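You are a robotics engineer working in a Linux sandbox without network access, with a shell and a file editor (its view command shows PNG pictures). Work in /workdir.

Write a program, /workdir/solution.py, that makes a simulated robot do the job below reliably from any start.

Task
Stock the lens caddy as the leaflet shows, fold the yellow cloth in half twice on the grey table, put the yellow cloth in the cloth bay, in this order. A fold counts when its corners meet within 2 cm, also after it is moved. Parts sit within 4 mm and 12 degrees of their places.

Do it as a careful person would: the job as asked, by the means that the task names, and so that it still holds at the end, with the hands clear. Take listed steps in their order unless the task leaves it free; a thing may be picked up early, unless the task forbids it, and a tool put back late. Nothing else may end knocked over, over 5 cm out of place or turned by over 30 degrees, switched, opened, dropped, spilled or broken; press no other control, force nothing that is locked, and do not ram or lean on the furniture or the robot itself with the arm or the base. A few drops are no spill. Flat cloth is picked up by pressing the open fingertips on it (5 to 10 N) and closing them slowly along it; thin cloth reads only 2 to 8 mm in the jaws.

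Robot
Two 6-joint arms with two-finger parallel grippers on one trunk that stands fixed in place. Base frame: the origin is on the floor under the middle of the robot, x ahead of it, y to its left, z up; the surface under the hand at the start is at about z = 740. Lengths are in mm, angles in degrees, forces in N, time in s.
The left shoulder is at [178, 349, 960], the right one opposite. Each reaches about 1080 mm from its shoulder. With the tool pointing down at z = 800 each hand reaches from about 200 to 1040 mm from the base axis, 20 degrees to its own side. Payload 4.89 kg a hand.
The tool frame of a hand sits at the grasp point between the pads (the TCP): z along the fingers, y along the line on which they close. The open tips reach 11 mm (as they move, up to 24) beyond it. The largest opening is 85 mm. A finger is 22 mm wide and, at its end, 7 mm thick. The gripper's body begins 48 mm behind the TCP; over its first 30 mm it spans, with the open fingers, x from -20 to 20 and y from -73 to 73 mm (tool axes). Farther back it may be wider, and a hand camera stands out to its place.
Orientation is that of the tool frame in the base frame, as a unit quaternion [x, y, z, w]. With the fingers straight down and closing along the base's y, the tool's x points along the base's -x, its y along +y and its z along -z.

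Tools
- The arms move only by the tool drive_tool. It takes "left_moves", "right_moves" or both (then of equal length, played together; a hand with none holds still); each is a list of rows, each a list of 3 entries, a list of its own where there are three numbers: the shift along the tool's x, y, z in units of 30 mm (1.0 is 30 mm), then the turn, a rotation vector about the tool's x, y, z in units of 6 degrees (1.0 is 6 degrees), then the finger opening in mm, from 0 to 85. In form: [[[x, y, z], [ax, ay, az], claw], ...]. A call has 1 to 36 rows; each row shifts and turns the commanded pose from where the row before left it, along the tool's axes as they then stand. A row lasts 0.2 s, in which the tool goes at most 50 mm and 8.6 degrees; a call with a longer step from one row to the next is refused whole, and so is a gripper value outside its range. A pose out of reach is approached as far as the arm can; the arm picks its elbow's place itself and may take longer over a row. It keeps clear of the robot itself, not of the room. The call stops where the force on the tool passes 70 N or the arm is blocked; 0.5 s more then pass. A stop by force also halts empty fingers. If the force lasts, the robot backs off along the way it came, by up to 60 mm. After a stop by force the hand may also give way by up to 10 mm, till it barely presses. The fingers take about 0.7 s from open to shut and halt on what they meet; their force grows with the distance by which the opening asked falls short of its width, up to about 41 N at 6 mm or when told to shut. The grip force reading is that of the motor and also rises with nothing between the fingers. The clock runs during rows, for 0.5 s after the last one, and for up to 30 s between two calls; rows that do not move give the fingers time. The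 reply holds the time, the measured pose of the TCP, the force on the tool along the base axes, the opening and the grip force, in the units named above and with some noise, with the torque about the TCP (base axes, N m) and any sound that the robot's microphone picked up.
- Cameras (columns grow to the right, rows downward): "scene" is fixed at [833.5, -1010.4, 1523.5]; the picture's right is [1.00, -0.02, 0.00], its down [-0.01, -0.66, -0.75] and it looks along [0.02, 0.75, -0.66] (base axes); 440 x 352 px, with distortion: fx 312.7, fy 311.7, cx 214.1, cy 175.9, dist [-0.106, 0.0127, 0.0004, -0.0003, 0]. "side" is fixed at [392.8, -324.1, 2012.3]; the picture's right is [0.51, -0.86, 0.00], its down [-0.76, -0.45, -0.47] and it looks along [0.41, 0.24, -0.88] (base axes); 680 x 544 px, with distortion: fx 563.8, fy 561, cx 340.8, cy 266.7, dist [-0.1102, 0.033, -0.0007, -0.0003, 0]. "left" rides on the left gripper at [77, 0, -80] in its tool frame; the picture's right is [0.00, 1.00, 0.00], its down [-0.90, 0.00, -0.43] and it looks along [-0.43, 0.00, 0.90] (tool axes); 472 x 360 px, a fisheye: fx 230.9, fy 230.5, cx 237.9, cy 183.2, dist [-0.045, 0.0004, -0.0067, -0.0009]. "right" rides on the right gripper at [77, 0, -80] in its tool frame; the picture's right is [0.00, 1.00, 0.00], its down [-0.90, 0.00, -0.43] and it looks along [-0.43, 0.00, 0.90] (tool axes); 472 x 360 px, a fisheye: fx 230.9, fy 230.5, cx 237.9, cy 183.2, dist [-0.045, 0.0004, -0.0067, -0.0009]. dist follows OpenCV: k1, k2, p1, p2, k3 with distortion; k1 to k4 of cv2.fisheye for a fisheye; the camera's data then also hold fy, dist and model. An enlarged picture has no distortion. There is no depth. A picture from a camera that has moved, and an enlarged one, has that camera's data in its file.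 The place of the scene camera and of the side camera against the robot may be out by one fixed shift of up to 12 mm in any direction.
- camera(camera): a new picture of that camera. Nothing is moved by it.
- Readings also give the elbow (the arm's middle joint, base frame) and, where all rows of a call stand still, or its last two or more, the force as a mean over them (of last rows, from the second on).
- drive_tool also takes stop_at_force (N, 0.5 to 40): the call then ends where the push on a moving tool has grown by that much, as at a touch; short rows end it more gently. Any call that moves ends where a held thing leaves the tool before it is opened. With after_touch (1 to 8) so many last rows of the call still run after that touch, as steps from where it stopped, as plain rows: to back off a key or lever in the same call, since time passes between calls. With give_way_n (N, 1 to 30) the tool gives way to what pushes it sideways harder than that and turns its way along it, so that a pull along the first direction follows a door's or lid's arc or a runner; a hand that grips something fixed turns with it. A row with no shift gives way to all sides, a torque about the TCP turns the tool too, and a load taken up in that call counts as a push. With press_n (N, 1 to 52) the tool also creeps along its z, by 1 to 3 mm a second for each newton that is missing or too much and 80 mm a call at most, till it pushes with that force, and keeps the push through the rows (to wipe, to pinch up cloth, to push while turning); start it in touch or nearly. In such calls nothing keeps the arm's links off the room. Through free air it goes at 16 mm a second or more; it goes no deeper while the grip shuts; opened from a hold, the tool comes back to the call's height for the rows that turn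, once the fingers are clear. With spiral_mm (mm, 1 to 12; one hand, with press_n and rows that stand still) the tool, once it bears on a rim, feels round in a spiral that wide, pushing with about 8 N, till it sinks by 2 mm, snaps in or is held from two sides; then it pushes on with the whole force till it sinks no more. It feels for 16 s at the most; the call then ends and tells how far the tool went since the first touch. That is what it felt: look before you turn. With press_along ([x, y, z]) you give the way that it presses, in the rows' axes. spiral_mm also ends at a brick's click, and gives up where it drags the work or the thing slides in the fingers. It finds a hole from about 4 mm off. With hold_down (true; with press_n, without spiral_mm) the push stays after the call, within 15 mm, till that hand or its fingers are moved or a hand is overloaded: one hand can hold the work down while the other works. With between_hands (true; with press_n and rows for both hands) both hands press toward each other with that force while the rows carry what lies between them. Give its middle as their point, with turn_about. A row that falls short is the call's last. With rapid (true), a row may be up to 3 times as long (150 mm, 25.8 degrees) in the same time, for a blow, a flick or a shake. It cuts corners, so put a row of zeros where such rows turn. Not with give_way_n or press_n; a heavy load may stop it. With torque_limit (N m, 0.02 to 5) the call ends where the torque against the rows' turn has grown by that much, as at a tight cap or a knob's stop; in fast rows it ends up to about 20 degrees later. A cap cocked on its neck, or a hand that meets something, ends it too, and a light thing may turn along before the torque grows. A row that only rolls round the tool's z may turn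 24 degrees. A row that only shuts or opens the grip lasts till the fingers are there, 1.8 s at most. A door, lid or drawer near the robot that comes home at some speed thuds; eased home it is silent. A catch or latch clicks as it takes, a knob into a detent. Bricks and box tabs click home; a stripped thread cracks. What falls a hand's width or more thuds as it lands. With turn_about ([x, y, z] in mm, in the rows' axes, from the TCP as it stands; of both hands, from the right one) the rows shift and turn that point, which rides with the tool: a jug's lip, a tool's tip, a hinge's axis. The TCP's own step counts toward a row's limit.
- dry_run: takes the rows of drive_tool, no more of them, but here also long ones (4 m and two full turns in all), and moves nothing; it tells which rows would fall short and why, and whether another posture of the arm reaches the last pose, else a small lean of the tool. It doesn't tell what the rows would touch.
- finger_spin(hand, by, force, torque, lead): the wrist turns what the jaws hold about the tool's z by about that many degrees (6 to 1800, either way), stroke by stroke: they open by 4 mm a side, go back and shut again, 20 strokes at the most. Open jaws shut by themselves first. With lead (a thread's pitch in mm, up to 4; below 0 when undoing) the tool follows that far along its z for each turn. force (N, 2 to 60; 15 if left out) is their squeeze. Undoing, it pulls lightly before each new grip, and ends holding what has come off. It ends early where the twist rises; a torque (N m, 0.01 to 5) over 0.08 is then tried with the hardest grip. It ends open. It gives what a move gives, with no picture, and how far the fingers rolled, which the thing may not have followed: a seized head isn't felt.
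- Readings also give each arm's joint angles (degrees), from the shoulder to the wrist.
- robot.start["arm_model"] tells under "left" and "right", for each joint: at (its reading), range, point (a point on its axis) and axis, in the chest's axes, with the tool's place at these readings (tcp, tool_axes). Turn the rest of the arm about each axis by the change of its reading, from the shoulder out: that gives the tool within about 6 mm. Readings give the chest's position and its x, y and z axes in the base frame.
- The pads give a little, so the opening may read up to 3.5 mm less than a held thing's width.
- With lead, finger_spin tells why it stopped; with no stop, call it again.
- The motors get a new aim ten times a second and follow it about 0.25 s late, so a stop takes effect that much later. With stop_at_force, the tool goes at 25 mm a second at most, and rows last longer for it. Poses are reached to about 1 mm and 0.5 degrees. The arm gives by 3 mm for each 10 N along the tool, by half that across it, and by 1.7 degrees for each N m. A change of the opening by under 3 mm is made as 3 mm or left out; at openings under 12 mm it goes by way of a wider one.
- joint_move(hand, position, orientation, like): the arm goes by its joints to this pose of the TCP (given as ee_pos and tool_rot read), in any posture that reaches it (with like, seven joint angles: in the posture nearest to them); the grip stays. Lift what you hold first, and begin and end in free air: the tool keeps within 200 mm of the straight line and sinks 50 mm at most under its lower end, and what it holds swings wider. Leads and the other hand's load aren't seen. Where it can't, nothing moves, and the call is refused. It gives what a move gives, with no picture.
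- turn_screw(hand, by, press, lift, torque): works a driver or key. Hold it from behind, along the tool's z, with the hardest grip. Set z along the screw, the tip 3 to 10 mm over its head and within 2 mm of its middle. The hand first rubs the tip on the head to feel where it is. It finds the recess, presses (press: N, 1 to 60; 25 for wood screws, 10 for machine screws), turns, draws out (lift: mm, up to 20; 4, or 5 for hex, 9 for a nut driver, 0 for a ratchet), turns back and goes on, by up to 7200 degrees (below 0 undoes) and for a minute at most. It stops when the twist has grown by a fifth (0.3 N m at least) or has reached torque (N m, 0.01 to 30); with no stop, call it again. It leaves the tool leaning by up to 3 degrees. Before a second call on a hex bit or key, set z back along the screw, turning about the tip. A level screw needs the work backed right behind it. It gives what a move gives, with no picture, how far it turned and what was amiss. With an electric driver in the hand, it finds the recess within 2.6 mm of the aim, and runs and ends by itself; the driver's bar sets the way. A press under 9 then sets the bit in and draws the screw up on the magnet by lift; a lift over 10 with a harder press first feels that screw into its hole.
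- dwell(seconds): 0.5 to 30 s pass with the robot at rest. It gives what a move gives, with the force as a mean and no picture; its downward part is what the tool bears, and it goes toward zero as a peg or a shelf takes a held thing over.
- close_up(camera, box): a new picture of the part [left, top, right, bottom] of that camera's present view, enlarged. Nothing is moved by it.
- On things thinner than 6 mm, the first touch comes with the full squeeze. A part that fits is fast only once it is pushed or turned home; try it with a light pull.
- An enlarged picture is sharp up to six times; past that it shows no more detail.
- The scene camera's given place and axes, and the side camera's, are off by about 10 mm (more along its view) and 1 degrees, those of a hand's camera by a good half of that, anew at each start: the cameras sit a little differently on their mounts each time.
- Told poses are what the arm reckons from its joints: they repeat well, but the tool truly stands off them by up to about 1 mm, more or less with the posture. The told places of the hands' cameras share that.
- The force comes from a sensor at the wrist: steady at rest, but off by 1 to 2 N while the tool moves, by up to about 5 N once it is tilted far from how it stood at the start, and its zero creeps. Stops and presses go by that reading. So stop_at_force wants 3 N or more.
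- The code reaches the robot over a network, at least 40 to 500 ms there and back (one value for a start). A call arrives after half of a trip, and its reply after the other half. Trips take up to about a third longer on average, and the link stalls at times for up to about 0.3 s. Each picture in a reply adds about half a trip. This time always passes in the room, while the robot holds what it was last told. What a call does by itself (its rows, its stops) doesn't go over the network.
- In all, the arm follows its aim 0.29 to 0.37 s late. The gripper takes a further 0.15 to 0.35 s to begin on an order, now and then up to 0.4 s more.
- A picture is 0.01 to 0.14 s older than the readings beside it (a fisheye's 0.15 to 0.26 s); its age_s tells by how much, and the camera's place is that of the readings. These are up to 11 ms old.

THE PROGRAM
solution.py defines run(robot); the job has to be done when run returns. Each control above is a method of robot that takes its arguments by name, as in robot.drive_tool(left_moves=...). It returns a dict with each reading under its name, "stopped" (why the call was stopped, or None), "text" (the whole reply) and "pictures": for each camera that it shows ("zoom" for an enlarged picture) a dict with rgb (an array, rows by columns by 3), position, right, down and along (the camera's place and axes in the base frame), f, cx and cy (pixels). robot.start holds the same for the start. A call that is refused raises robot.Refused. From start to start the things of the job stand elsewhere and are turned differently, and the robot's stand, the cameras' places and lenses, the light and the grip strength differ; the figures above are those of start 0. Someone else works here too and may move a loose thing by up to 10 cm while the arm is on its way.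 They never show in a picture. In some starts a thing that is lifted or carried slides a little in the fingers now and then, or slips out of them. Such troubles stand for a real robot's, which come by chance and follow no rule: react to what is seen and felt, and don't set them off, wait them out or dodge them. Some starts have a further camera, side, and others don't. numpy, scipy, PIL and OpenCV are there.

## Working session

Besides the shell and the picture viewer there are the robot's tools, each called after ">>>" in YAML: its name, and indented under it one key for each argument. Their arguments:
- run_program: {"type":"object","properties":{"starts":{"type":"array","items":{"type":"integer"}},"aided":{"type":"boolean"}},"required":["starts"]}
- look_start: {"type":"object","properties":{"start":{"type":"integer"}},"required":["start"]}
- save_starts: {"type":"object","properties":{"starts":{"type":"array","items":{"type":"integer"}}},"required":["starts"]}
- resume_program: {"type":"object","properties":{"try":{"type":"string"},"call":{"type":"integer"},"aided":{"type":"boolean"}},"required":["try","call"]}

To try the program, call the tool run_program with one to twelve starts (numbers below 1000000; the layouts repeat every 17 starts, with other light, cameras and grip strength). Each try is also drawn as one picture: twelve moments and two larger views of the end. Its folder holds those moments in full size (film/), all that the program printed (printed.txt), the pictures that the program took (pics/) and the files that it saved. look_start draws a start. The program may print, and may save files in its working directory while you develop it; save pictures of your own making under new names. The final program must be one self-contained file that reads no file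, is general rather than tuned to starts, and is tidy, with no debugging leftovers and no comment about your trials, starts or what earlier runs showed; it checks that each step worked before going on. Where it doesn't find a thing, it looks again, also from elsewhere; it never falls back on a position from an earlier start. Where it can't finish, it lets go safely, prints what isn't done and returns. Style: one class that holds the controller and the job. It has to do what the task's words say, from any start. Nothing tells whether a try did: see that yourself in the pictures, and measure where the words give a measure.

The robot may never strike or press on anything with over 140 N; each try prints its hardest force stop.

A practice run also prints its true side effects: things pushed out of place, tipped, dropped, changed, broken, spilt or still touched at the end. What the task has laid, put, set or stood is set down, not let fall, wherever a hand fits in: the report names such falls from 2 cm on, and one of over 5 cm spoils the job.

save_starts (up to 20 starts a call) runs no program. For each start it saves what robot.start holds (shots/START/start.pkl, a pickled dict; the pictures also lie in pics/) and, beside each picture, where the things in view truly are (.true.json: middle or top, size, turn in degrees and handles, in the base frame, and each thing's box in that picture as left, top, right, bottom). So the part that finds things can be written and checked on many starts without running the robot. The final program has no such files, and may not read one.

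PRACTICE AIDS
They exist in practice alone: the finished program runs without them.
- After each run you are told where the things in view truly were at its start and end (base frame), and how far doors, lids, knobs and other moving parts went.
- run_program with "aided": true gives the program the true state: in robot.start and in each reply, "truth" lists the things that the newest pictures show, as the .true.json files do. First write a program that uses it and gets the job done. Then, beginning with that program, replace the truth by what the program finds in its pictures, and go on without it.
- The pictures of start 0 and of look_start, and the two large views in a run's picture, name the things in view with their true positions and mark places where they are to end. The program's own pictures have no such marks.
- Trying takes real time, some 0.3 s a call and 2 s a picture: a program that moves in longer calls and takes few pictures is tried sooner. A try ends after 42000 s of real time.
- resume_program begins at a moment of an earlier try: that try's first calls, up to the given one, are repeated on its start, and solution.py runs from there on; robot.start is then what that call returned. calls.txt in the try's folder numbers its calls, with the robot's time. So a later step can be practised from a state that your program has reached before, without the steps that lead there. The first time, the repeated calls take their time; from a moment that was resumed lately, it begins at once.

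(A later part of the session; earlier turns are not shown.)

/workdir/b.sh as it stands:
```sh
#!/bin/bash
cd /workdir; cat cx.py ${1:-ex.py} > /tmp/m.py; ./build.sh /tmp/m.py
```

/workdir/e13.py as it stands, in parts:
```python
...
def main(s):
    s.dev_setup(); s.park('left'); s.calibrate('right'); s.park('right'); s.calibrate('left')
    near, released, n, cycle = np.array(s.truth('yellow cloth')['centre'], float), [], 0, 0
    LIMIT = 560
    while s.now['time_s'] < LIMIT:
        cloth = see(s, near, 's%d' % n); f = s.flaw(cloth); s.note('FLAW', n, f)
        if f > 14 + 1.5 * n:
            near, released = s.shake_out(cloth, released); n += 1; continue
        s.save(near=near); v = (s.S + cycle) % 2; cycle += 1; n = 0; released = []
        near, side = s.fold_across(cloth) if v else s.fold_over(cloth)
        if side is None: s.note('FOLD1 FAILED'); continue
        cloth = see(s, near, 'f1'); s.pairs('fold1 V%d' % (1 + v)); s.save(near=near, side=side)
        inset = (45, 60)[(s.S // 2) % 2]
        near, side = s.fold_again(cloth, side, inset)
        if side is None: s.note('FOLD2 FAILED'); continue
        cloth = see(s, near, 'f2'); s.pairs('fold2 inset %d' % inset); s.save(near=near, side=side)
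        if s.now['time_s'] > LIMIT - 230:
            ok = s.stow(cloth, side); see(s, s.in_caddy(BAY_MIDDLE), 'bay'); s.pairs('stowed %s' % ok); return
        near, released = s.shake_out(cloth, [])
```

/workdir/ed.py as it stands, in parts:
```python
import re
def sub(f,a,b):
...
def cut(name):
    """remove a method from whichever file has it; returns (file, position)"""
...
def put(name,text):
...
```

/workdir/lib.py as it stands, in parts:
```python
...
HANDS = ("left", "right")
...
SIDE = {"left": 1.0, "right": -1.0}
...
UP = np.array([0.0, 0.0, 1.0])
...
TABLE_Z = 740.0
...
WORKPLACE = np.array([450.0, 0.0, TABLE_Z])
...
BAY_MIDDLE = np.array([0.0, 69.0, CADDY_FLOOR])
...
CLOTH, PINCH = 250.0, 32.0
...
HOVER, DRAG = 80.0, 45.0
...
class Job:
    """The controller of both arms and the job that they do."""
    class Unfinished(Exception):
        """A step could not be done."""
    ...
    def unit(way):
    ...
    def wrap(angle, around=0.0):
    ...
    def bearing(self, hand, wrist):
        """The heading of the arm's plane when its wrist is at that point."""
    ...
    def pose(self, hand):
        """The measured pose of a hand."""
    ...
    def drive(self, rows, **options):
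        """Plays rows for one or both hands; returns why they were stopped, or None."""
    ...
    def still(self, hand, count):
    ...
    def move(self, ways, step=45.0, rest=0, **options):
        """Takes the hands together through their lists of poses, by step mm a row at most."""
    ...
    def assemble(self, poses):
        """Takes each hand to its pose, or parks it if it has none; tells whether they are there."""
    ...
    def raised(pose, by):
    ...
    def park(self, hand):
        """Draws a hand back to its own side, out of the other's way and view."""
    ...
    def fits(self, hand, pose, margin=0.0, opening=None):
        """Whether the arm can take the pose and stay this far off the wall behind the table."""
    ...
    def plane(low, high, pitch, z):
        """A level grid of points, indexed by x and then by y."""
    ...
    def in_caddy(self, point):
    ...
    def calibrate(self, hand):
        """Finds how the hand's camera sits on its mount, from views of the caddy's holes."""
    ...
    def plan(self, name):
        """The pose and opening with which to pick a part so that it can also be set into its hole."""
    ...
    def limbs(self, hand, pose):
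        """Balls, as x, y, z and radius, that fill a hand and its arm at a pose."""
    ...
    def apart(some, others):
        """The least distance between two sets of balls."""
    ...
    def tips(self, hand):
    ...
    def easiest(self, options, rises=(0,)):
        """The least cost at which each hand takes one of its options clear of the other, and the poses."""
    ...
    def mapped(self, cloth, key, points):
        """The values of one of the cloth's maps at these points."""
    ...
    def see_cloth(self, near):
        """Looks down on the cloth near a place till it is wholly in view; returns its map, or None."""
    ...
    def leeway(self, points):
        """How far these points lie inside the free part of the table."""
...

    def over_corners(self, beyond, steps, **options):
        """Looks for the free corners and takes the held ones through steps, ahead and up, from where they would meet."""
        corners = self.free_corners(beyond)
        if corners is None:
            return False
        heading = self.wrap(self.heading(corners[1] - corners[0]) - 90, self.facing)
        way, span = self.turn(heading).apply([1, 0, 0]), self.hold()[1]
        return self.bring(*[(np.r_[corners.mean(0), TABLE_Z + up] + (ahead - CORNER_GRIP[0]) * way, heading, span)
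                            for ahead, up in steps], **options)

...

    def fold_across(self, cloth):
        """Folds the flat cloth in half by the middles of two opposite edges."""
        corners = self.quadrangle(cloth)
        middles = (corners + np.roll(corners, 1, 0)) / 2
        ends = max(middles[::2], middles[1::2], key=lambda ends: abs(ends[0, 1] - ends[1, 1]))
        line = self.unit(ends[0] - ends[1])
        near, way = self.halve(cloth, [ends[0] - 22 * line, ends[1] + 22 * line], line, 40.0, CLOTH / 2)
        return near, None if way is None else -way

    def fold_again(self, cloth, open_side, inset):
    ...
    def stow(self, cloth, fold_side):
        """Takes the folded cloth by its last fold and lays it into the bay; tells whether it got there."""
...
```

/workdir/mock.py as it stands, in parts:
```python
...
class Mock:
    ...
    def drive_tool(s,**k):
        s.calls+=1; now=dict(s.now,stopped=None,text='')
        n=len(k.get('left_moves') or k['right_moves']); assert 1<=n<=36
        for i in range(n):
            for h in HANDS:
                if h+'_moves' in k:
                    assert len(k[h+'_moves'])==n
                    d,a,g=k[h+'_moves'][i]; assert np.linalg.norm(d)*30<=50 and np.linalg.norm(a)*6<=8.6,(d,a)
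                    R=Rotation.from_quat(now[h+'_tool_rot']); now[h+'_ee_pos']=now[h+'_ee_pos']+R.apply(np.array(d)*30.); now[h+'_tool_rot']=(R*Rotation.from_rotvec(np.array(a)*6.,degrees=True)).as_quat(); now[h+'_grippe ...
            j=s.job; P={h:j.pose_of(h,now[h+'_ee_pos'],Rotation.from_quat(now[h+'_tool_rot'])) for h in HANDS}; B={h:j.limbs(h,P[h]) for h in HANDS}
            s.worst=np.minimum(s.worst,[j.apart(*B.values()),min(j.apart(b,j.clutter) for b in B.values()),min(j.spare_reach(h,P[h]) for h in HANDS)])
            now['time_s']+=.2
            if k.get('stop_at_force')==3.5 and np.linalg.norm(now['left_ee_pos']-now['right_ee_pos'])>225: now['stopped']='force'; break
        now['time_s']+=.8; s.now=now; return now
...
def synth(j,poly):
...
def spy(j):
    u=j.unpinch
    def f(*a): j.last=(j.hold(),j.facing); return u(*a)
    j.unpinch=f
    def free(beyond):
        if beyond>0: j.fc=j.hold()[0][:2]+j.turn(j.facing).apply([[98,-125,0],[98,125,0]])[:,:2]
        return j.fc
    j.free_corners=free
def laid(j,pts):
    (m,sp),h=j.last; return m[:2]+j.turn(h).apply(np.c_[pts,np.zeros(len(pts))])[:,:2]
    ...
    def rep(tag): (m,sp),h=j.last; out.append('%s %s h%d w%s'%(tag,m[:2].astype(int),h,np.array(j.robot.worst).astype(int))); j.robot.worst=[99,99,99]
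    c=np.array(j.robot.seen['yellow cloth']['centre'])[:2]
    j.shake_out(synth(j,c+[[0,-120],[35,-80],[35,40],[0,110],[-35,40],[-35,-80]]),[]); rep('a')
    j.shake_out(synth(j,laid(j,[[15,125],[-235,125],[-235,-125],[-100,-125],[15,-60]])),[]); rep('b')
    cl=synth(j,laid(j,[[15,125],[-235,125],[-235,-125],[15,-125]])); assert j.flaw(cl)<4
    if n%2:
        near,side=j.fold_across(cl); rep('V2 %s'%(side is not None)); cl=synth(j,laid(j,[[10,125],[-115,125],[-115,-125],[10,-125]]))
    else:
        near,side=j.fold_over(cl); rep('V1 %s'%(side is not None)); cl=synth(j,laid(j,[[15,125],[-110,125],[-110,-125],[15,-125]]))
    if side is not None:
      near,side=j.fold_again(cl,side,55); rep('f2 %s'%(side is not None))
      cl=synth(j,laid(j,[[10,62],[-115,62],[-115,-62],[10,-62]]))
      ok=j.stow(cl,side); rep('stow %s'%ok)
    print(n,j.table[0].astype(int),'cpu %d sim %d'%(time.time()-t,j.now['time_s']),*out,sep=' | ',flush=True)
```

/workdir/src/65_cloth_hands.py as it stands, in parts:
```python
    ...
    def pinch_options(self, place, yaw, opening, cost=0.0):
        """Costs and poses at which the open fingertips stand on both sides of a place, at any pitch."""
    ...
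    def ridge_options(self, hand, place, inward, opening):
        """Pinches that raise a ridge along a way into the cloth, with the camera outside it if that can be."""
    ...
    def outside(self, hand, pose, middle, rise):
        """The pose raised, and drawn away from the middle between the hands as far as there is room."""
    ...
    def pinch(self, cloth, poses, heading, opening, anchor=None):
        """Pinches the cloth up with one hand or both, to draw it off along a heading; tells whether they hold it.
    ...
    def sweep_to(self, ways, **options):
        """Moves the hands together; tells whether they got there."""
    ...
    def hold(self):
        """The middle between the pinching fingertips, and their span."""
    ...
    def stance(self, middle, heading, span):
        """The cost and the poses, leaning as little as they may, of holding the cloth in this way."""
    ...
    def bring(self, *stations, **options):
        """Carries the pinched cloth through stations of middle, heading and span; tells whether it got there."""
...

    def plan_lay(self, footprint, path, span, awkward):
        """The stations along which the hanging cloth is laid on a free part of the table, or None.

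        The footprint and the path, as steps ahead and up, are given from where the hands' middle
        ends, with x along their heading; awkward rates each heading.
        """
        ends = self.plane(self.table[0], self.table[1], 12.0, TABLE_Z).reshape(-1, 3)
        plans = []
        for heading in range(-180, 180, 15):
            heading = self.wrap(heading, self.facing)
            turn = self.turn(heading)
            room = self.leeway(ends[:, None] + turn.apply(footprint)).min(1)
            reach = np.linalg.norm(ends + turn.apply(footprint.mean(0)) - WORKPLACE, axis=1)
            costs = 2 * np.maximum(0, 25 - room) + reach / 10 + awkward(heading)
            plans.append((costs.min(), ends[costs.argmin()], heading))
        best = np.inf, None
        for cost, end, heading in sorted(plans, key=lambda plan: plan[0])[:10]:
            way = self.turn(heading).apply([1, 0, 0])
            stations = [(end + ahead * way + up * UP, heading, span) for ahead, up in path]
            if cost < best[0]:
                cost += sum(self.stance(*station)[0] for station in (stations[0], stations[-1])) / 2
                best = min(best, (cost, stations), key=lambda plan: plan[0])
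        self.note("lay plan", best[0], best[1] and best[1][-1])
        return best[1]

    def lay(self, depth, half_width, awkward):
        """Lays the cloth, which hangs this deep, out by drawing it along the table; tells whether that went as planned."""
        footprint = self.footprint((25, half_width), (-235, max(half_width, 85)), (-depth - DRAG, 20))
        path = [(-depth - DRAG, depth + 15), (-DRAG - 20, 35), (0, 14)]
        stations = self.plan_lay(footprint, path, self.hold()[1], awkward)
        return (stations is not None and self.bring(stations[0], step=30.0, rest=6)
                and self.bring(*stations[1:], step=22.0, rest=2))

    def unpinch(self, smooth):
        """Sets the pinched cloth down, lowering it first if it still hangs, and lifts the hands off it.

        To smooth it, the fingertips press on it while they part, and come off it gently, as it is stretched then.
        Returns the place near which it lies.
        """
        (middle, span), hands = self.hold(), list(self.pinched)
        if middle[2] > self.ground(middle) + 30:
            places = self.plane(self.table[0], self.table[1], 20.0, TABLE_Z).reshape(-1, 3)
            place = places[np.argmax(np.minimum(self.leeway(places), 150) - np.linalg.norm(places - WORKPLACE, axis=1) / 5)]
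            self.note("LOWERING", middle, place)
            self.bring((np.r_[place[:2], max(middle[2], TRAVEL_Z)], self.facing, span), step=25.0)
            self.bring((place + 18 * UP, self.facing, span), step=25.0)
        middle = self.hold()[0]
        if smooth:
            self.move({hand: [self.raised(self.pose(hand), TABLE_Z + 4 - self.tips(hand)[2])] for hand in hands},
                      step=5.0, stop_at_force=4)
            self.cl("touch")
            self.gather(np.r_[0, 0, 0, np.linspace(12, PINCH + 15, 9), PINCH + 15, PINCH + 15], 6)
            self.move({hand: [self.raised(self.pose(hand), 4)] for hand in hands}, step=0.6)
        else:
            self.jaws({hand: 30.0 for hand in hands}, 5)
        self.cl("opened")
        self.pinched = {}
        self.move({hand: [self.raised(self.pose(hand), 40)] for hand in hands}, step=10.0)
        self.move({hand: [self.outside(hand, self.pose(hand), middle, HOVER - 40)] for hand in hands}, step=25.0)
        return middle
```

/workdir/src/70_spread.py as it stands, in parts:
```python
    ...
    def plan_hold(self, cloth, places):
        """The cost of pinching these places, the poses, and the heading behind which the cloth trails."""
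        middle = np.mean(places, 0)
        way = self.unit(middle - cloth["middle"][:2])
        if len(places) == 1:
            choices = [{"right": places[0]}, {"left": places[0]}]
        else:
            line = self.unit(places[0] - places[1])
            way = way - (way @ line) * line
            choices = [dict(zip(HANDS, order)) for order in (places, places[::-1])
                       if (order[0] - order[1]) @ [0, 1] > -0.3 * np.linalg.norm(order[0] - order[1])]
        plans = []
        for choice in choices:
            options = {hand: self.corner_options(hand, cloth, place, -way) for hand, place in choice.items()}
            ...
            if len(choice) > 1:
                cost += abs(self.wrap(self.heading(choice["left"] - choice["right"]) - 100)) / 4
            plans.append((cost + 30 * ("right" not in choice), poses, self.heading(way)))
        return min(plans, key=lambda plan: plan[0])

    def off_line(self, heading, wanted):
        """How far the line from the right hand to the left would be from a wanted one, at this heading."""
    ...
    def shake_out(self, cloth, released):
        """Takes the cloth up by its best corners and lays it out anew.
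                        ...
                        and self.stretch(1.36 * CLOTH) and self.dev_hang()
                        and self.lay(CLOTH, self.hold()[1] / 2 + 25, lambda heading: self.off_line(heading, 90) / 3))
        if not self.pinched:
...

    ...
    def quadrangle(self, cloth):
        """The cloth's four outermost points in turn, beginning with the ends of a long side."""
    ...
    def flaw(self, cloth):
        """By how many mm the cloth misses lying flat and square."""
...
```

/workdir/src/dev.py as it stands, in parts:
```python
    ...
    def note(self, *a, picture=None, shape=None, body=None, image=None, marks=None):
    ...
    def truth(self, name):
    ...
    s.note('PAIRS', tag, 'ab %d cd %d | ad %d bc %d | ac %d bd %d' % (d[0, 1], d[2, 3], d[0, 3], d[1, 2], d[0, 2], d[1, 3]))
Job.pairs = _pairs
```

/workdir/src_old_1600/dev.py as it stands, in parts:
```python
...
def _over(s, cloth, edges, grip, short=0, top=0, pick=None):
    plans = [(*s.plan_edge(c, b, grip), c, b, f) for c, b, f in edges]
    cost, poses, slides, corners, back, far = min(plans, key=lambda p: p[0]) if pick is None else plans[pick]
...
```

View /tmp/a.png

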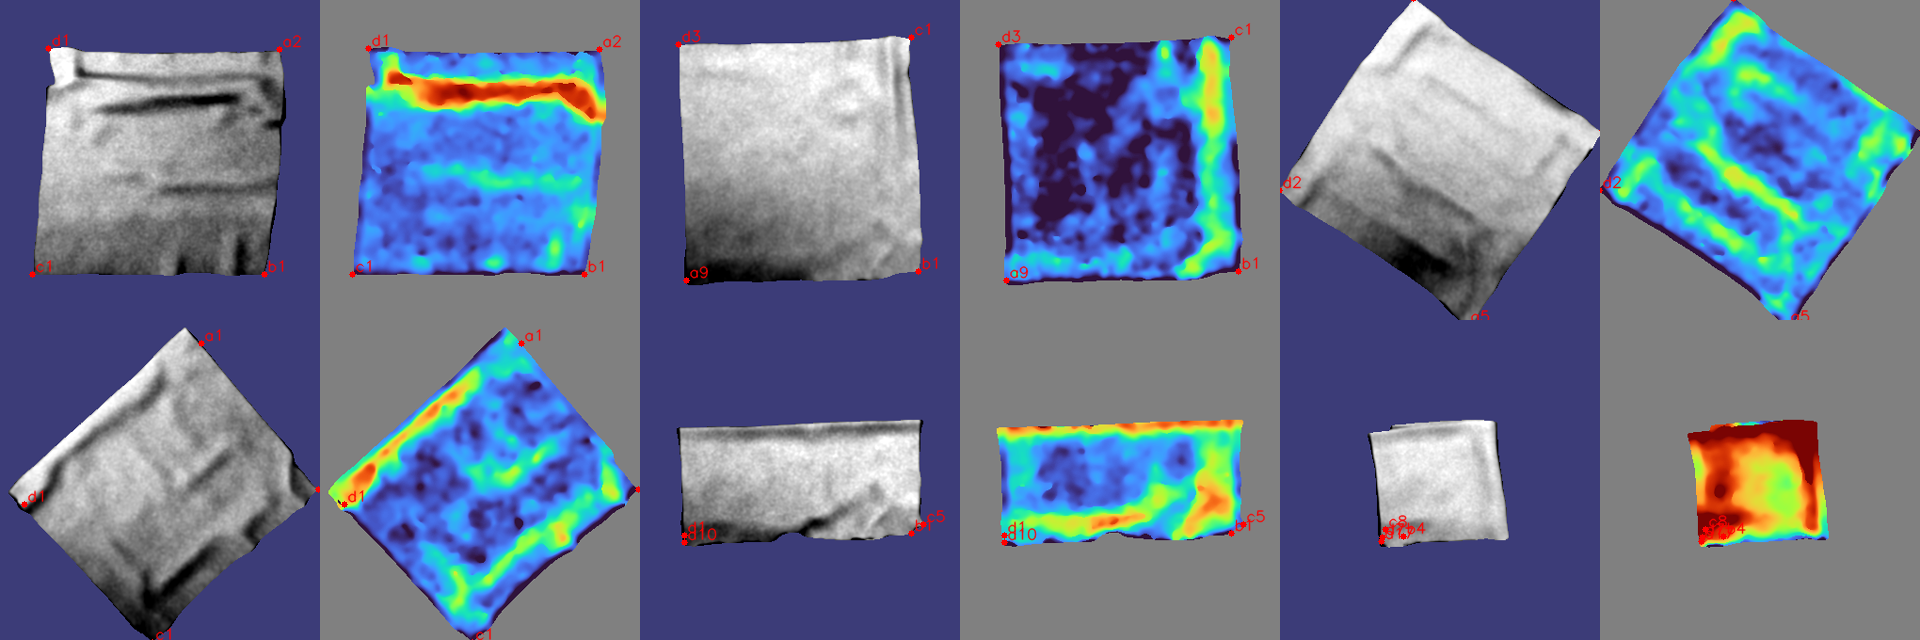

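View /tmp/b.png

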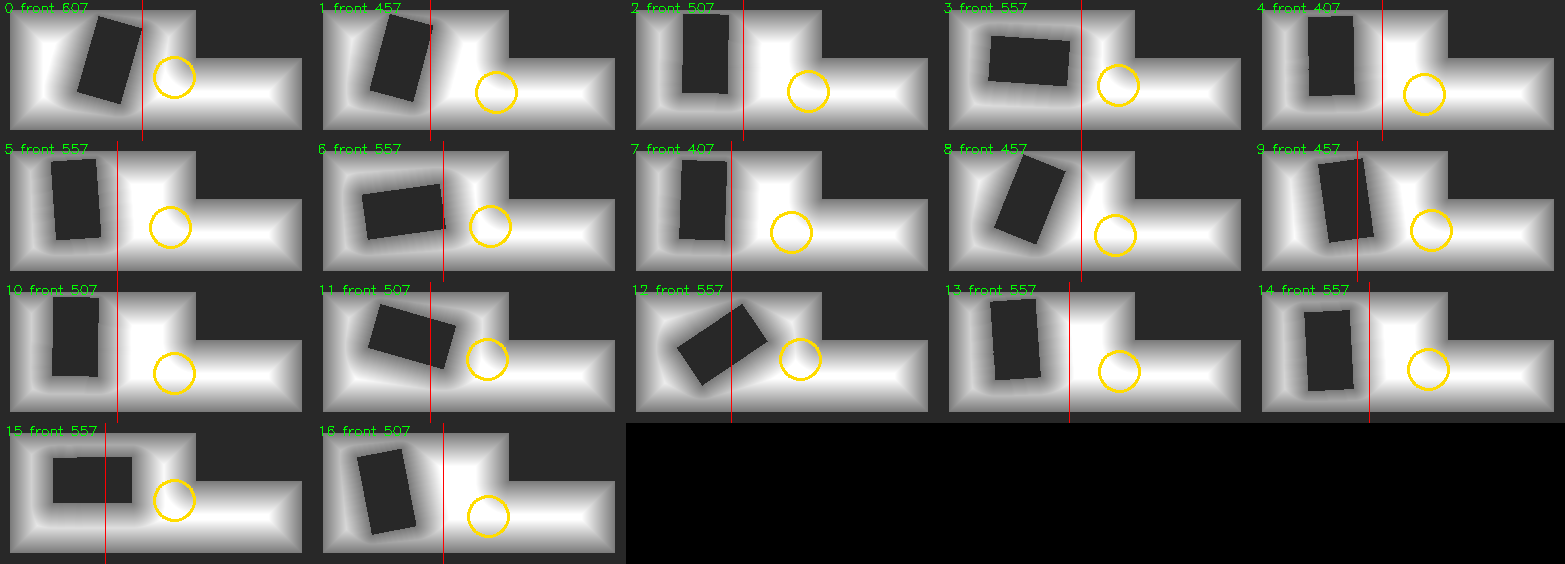

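```bash
cd /workdir && python3 - <<'E'
from ed import *
put('plan_lay','''
    def plan_lay(self, footprint, path, ends, headings):
        """The stations along which the hanging cloth is laid on a free part of the table, or None.

        The footprint and the path, as steps ahead and up, are given from where the hands' middle
        ends, with x along their heading. It ends at one of the ends; headings rates each heading.
        """
        plans, span = [], self.hold()[1]
        for heading, awkward in headings.items():
            turn = self.turn(heading)
            room = self.leeway(ends[:, None] + turn.apply(footprint)).min(1)
            reach = np.linalg.norm(ends + turn.apply(footprint.mean(0)) - WORKPLACE, axis=1)
            costs = 2 * np.maximum(0, 25 - room) + reach / 10 + awkward
            plans += [(costs[index], ends[index], heading) for index in np.argsort(costs)[:1 + 10 // len(headings)]]
        best = np.inf, None
        for cost, end, heading in sorted(plans, key=lambda plan: plan[0])[:10]:
            way = self.turn(heading).apply([1, 0, 0])
            stations = [(end + ahead * way + up * UP, heading, span) for ahead, up in path]
            if cost < best[0]:
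                cost += sum(self.stance(*station)[0] for station in (*stations[:2], stations[-1])) / 3
                best = min(best, (cost, stations), key=lambda plan: plan[0])
        self.note("lay plan", best[0], best[1] and best[1][-1])
        return best[1]
''')
put('lay','''
    def lay(self, depth, half_width, awkward):
        """Lays the cloth, which hangs this deep, out by drawing it along the table; tells whether that went as planned."""
        footprint = self.footprint((25, half_width), (-235, max(half_width, 85)), (-depth - DRAG, 20))
        path = [(-depth - DRAG, depth + 15), (-DRAG - 20, 35), (0, self.dev_low)]
        ends = self.plane(self.table[0], self.table[1], 12.0, TABLE_Z).reshape(-1, 3)
        headings = {heading: awkward(heading) for heading in self.wrap(np.arange(0, 360, 15), self.facing)}
        stations = self.plan_lay(footprint, path, ends, headings)
        return (stations is not None and self.bring(stations[0], step=30.0, rest=6)
                and self.bring(*stations[1:], step=22.0, rest=2))

    def lay_over_edge(self, length, half_width):
        """Lets the cloth hang down before the table and draws it in over the edge, which opens its hems.

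        Tells whether that went as planned.
        """
        reach = length + 25
        footprint = self.footprint((20, half_width), (-length, half_width))
        path = [(-reach - 70, length + 40), (-reach - 55, 40), (-reach, 26), (-45, 22), (0, self.dev_low)]
        ends = self.plane(self.table[0] + [reach, 0], [self.table[0][0] + reach + 1, self.table[1][1]], 20.0, TABLE_Z)[0]
        stations = self.plan_lay(footprint, path, ends, {self.wrap(0.0, self.facing): 0})
        return (stations is not None and self.bring(stations[0], step=30.0, rest=3)
                and self.bring(*stations[1:], step=22.0, rest=2))
''')
sub('65_cloth_hands.py','''    def unpinch(self, smooth):''','''    def turn_round(self):
        """Takes the other side of a cloth that hangs evenly from its fold as the one that faces ahead."""
        self.facing += 180
        for grip in self.pinched.values():
            grip.update(side=-grip["side"], twist=grip["twist"] - 180)

    def unpinch(self, smooth):''')
sub('70_spread.py','''                cost += abs(self.wrap(self.heading(choice["left"] - choice["right"]) - 100)) / 4
''','''                cost += abs(self.wrap(self.heading(choice["left"] - choice["right"]) - 100)) / 4
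                cost += 40 * (self.wrap(self.heading(choice["left"] - choice["right"]) - self.heading(way)) < 0)
''')
sub('70_spread.py','''                        and self.lay(CLOTH, self.hold()[1] / 2 + 25, lambda heading: self.off_line(heading, 90) / 3))''','''                        and self.dev_lay())''')
for n in ('plan_edge','free_corners','over_corners','fold_over'): cut(n)
put('halve','''
    def halve(self, cloth, places, opening, half, width):
        """Folds the cloth by lifting it at two places on the line of the fold and laying both halves out together.

        Returns the place near which it then lies, and whether the fold was laid as planned.
        """
        middle, depth = np.mean(places, 0), half - opening / 2
        plans = [self.easiest({hand: self.ridge_options(hand, place, middle - place, opening) for hand, place in zip(HANDS, order)},
                              (0, HOVER, depth + 25))
                 for order in (places, places[::-1]) if self.unit(order[0] - order[1])[1] > -0.3]
        poses = min(plans, key=lambda plan: plan[0])[1]
        self.note("halve", [plan[0] for plan in plans], *(poses or {}).values())
        folded = False
        if poses is not None:
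            heading = self.wrap(self.heading(places[0] - places[1]) - 90)
            if self.wrap(self.heading(poses["left"] - poses["right"]) - heading) < 0:
                heading = self.wrap(heading + 180)
            if self.pinch(cloth, poses, heading, opening):
                middle, span = self.hold()
                self.cl("taken")
                folded = (self.bring((np.r_[middle[:2], TABLE_Z + depth + 40], heading, span + self.dev_spread), step=16.0) and self.dev_hang()
                          and self.lay_over_edge(depth + 10, width / 2 + 5))
                self.cl("placed")
        if not self.pinched:
            return cloth["middle"], False
        return self.unpinch(False) - [depth / 2, 0, 0], folded
''')
put('fold_across','''
    def fold_across(self, cloth):
        """Folds the flat cloth in half by the middles of two opposite edges."""
        corners = self.quadrangle(cloth)
        middles = (corners + np.roll(corners, 1, 0)) / 2
        ends = max(middles[::2], middles[1::2], key=lambda ends: abs(ends[0, 1] - ends[1, 1]))
        line = self.unit(ends[0] - ends[1])
        return self.halve(cloth, [ends[0] - 22 * line, ends[1] + 22 * line], 40.0, CLOTH / 2, CLOTH)
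''')
put('fold_again','''
    def fold_again(self, cloth):
        """Folds the strip in half, along the line midway between the corners of its open side, which is the near one."""
        corners = self.quadrangle(cloth)
        near, far = sorted([corners[:2], corners[2:]], key=lambda side: side[:, 0].mean())
        line = self.unit(near[0] - near[1])[::-1] * [1, -1]
        inside = near.mean(0) + np.arange(-30, CLOTH)[:, None] * line * np.sign(line[0])
        inside = inside[self.mapped(cloth, "depth", inside) > 0]
        return self.halve(cloth, [inside[22], inside[-18]], 60.0, np.linalg.norm(near[0] - near[1]) / 2, len(inside))

    def iron(self, cloth, ends, by):
        """Draws the cloth out between two places with the fingertips; by so many mm more than it then keeps."""
        ends = sorted(ends, key=lambda end: -end[1])
        line = self.unit(ends[0] - ends[1])
        places = dict(zip(HANDS, (ends[0] - 28 * line, ends[1] + 28 * line)))
        options = {hand: [option for askew in range(-90, 91, 30) for option in
                          self.pinch_options(place, self.bearing(hand, place) + askew, 0.0, abs(askew) / 30)]
                   for hand, place in places.items()}
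        poses = self.easiest(options, (0, HOVER))[1]
        if poses is None:
            return
        middle = np.mean(ends, 0)
        self.opening.update(left=0.0, right=0.0)
        if not (self.assemble({hand: self.outside(hand, pose, middle, HOVER) for hand, pose in poses.items()})
                and self.sweep_to({hand: [self.raised(pose, 18)] for hand, pose in poses.items()}, step=25.0)):
            return
        self.move({hand: [self.raised(pose, 1)] for hand, pose in poses.items()}, step=5.0, stop_at_force=3)
        out = {hand: SIDE[hand] * np.r_[line, 0, 0, 0, 0] for hand in HANDS}
        self.drive({hand: self.still(hand, 4) for hand in HANDS}, press_n=self.dev_press)
        self.move({hand: [self.pose(hand) + by / 2 * out[hand]] for hand in HANDS}, step=2.5, rest=2, press_n=self.dev_press)
        self.cl("drawn"); self.note("forces", self.now["left_force"], self.now["right_force"])
        self.move({hand: [self.raised(self.pose(hand) - 4 * out[hand], 3)] for hand in HANDS}, step=0.8)
        self.move({hand: [self.raised(self.pose(hand), HOVER)] for hand in HANDS}, step=20.0)
''')
sub('dev.py','''Job.pairs = _pairs''','''Job.pairs = _pairs
Job.dev_low, Job.dev_spread, Job.dev_press = 12, 0, 3
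def _lay(s):
    if s.pinched['left']['side'] > 0: return s.lay_over_edge(235, s.hold()[1] / 2 + 35)
    return s.lay(CLOTH, s.hold()[1] / 2 + 25, lambda heading: s.off_line(heading, 90) / 3)
Job.dev_lay = _lay''')
E
cat > e14.py <<'E'
def see(s, near, tag):
    s.dev_tag = tag
    cloth = s.see_cloth(near) or s.see_cloth(np.array(s.truth('yellow cloth')['centre'], float))
    if cloth is None: raise s.Unfinished('lost')
    s.cl('STATE ' + tag); return cloth
def fling(s, kind):
    w = s.hold()[1] / 2 + 30
    path = [(-360, 232), (-215, 200), (-110, 110), (-55, 40), (0, s.dev_low)]
    if kind == 'F3': path = [(-95, 245), (-228, 245)] + path
    ends = s.plane(s.table[0], s.table[1], 12.0, TABLE_Z).reshape(-1, 3)
    headings = {h: s.off_line(h, 90) / 3 for h in s.wrap(np.arange(0, 360, 15), s.facing)}
    st = s.plan_lay(s.footprint((25, w), (-260, w), (-330, 60)), [(-360, 232), (-215, 200), (0, s.dev_low)], ends, headings)
    if st is None: return False
    end, h, span = st[-1]; way = s.turn(h).apply([1, 0, 0]); base = np.r_[end[:2], TABLE_Z]
    pts = [base + a * way + u * UP for a, u in path]
    for ref in sorted(pts[:-1], key=lambda p: -p[0]) + [None]:
        if ref is None: s.note('NO FLING'); return s.lay(CLOTH, w - 5, lambda heading: s.off_line(heading, 90) / 3)
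        P = s.stance(ref, h, span)[1]
        if P is None: continue
        ways = {k: [P[k] + np.r_[p - ref, 0, 0, 0] for p in pts[:-1]] for k in P}
        if all(s.fits(k, q, 0) and s.apart(s.limbs(k, q), s.clutter) > 0 for k in ways for q in ways[k]): break
    if not s.bring((pts[0], h, span), step=30.0): return False
    s.move({k: ways[k][:1] for k in ways}, step=20.0, rest=6)
    s.move({k: ways[k][1:] for k in ways}, step=149.9, rapid=True, rest=1); s.cl('flung')
    return s.bring((pts[-1], h, span), step=15.0, rest=2)
def lay(s):
    q = s.tq(); idx = [np.linalg.norm(q - s.tips(h), axis=1).argmin() for h in HANDS]
    true = (idx[0] - idx[1]) % 2 == 1 and all(np.linalg.norm(q[i] - s.tips(h)) < 50 for i, h in zip(idx, HANDS))
    handed = s.pinched['left']['side'] > 0; F = ('F1', 'F3')[(s.k // 2) % 2]
    if true and not s.compared: seq = [F, 'N', 'E'] if handed else ['N', F]; s.compared = True
    else: seq = ['E' if handed else F]
    s.note('HOLD', ['abcd'[i] for i in idx], true, handed, seq)
    for n, kind in enumerate(seq):
        if n:
            m, span = s.hold(); back = s.turn(s.facing).apply([-100, 0, 0])
            if not s.bring((np.r_[m[:2], TABLE_Z + 265] + back, s.facing, span), step=35.0): return False
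        ok = (s.lay_over_edge(235, s.hold()[1] / 2 + 35) if kind == 'E' else
              s.lay(CLOTH, s.hold()[1] / 2 + 25, lambda heading: s.off_line(heading, 90) / 3) if kind == 'N' else fling(s, kind))
        s.cl('LAID ' + kind); s.shot('laid' + kind, s.hold()[0] - s.turn(s.facing).apply([120, 0, 0]), 400, ('scene',))
        if not ok: return False
    return True
STARTS = [8, 25, 7, 24, 11, 4, 5, 9, 3, 6, 12, 13]
def main(s):
    s.k = STARTS.index(s.S) if s.S in STARTS else 0; s.compared = False; Job.dev_lay = lay
    Job.dev_low = (12, 5)[s.k % 2]; Job.dev_spread = 3; Job.dev_press = (3, 5)[(s.k // 3) % 2]
    s.dev_setup(); s.park('left'); s.calibrate('right')
    near, released, n, ironed = np.array(s.truth('yellow cloth')['centre'], float), [], 0, 0
    LIMIT = 420
    while s.now['time_s'] < LIMIT:
        cloth = see(s, near, 's%d' % n); f = s.flaw(cloth); s.note('FLAW', n, f)
        if f > 22:
            near, released = s.shake_out(cloth, released); n += 1; continue
        c = s.quadrangle(cloth); d = np.linalg.norm(c[:2] - c[2:], axis=1)
        if d.min() < 345 and ironed < 2:
            s.save(near=near); ironed += 1; s.iron(cloth, c[d.argmin()::2], 353 - d.min() + 18); s.cl('IRONED'); continue
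        s.save(near=near); Job.dev_low = 12
        near, ok = s.fold_across(cloth)
        if not ok: s.note('FOLD1 FAILED'); continue
        cloth = see(s, near, 'f1'); s.pairs('fold1'); s.save(near=near)
        near, ok = s.fold_again(cloth)
        cloth = see(s, near, 'f2'); s.pairs('fold2 %s' % ok); s.save(near=near)
        if ok:
            ok = s.stow(cloth, np.array([1.0, 0])); see(s, s.in_caddy(BAY_MIDDLE), 'bay'); s.pairs('stowed %s' % ok)
        return
    see(s, near, 'end')
E
./b.sh e14.py
python3 - <<'E'
s=open('/workdir/mock.py').read()
i=s.index("    def free(beyond)"); j=s.index("def laid(")
s=s[:i]+s[j:]
i=s.index("    cl=synth(j,laid(j,[[15,125],[-235,125],[-235,-125],[15,-125]]))"); j=s.index("    print(n,j.table")
s=s[:i]+'''    cl=synth(j,laid(j,[[15,125],[-235,125],[-235,-125],[15,-125]])); assert j.flaw(cl)<4
    c=j.quadrangle(cl); j.iron(cl,c[n%2::2],30); rep('iron')
    near,ok=j.fold_across(cl); rep('f1 %s'%ok); cl=synth(j,laid(j,[[10,125],[-115,125],[-115,-125],[10,-125]]))
    near,ok=j.fold_again(cl); rep('f2 %s'%ok)
    cl=synth(j,laid(j,[[10,62],[-115,62],[-115,-62],[10,-62]]))
    ok=j.stow(cl,np.array([1.,0])); rep('stow %s'%ok)
'''+s[j:]
s=s.replace("assert np.linalg.norm(d)*30<=50 and np.linalg.norm(a)*6<=8.6","assert np.linalg.norm(d)*30<=50*(1+2*k.get('rapid',0)) and np.linalg.norm(a)*6<=8.6")
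open('/workdir/mock.py','w').write(s)
E
(python3 mock.py q 0 1 2 3 4 5 6 7 8 > /tmp/m1.txt 2>&1 & python3 mock.py q 9 10 11 12 13 14 15 16 > /tmp/m2.txt 2>&1; wait); cat /tmp/m1.txt /tmp/m2.txt | sed 's/  */ /g;s/\[ /[/g'
```

```text
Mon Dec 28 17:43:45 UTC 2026
0 | [607 -640] | cpu 4 sim 235 | a [867 -120] h0 w[14 0 2] | b [867 -300] h0 w[4 -7 3] | iron [867 -300] h0 w[99 3 -2] | f1 True [747 -120] h0 w[99 4 10] | f2 True [736 -59] h0 w[49 8 -7] | stow True [948 93] h-106 w[99 30 9]
1 | [457 -740] | cpu 4 sim 227 | a [717 -139] h0 w[23 1 13] | b [717 -139] h0 w[7 2 12] | iron [717 -139] h0 w[99 12 83] | f1 True [597 -100] h0 w[89 10 75] | f2 True [586 -40] h0 w[27 3 64] | stow True [832 92] h-15 w[91 14 64]
2 | [507 -740] | cpu 4 sim 226 | a [767 -140] h0 w[23 1 4] | b [767 -140] h0 w[5 2 47] | iron [767 -140] h0 w[99 20 52] | f1 True [647 -100] h0 w[89 23 99] | f2 True [636 -39] h0 w[25 15 26] | stow True [902 150] h-1 w[99 14 19]
3 | [557 -640] | cpu 5 sim 234 | a [817 -119] h0 w[23 0 12] | b [817 -280] h0 w[5 -7 5] | iron [817 -280] h0 w[99 24 -2] | f1 True [697 -100] h0 w[89 41 0] | f2 True [686 0] h0 w[46 17 2] | stow True [850 138] h-4 w[99 10 65]
4 | [407 -690] | cpu 5 sim 230 | a [667 -69] h0 w[23 0 48] | b [667 -89] h0 w[3 0 35] | iron [667 -89] h0 w[99 19 99] | f1 True [547 -50] h0 w[89 19 65] | f2 True [536 -10] h0 w[26 7 85] | stow True [793 204] h1 w[99 14 99]
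5 | [557 -740] | cpu 5 sim 233 | a [817 -120] h0 w[23 0 9] | b [816 -139] h0 w[5 2 4] | iron [816 -139] h0 w[99 46 0] | f1 True [697 -100] h0 w[89 16 7] | f2 True [686 -40] h0 w[46 4 2] | stow True [933 172] h4 w[99 14 -3]
6 | [557 -690] | cpu 4 sim 232 | a [817 -170] h0 w[23 2 6] | b [817 -309] h0 w[8 -7 8] | iron [817 -309] h0 w[99 2 10] | f1 True [697 -170] h0 w[99 36 17] | f2 True [686 -89] h0 w[29 27 1] | stow True [825 91] h8 w[99 10 71]
7 | [407 -790] | cpu 4 sim 227 | a [667 -189] h0 w[23 2 26] | b [666 -189] h0 w[10 6 12] | iron [666 -189] h0 w[99 50 59] | f1 True [547 -130] h0 w[89 12 16] | f2 True [536 -70] h0 w[28 7 43] | stow True [780 107] h-2 w[91 14 99]
8 | [457 -640] | cpu 4 sim 231 | a [717 -60] h0 w[23 2 94] | b [717 -60] h0 w[4 -8 53] | iron [717 -60] h0 w[99 8 99] | f1 True [597 0] h0 w[89 10 99] | f2 True [586 -20] h0 w[30 4 89] | stow True [827 173] h-22 w[99 14 97]
9 | [457 -790] | cpu 4 sim 230 | a [717 -290] h0 w[13 -7 -100] | b [717 -350] h0 w[5 -7 1] | iron [717 -350] h0 w[99 57 -3] | f1 True [597 -230] h0 w[83 17 -6] | f2 True [586 -170] h0 w[37 5 3] | stow True [829 56] h8 w[99 14 53]
10 | [507 -740] | cpu 5 sim 231 | a [767 -120] h0 w[23 0 18] | b [767 -139] h0 w[7 2 47] | iron [767 -139] h0 w[99 20 52] | f1 True [647 -80] h0 w[89 21 99] | f2 True [636 -19] h0 w[26 6 5] | stow True [898 166] h-1 w[99 14 27]
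11 | [507 -740] | cpu 4 sim 233 | a [767 -240] h0 w[23 0 11] | b [767 -300] h0 w[10 -6 0] | iron [767 -300] h0 w[99 52 -7] | f1 True [647 140] h0 w[89 22 -6] | f2 True [636 0] h0 w[29 10 29] | stow True [810 2] h-16 w[99 10 45]
12 | [557 -790] | cpu 4 sim 232 | a [817 -310] h0 w[18 -5 6] | b [817 -349] h0 w[6 1 -1] | iron [817 -349] h0 w[89 2 4] | f1 True [697 -150] h0 w[99 6 15] | f2 True [686 -70] h0 w[27 14 1] | stow True [877 -38] h-56 w[99 14 2]
13 | [557 -690] | cpu 5 sim 232 | a [817 -90] h0 w[23 10 3] | b [817 -90] h0 w[8 0 3] | iron [817 -90] h0 w[99 44 21] | f1 True [697 -49] h0 w[89 18 30] | f2 True [686 -10] h0 w[48 17 57] | stow True [937 220] h4 w[99 14 4]
14 | [557 -740] | cpu 5 sim 231 | a [817 -119] h0 w[23 0 4] | b [817 -140] h0 w[5 2 4] | iron [817 -140] h0 w[99 20 10] | f1 True [697 -99] h0 w[89 11 99] | f2 True [686 -39] h0 w[28 6 2] | stow True [892 166] h3 w[79 14 33]
15 | [557 -790] | cpu 4 sim 233 | a [817 -270] h0 w[18 -6 6] | b [817 -270] h0 w[6 -7 1] | iron [817 -270] h0 w[99 9 4] | f1 True [697 9] h0 w[89 20 6] | f2 True [686 10] h0 w[33 29 -2] | stow True [849 2] h90 w[99 13 4]
16 | [507 -690] | cpu 5 sim 231 | a [767 -89] h0 w[23 10 33] | b [767 -89] h0 w[10 0 46] | iron [767 -89] h0 w[99 19 76] | f1 True [647 -49] h0 w[89 9 99] | f2 True [636 -70] h0 w[25 6 49] | stow True [841 241] h11 w[99 14 99]
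```

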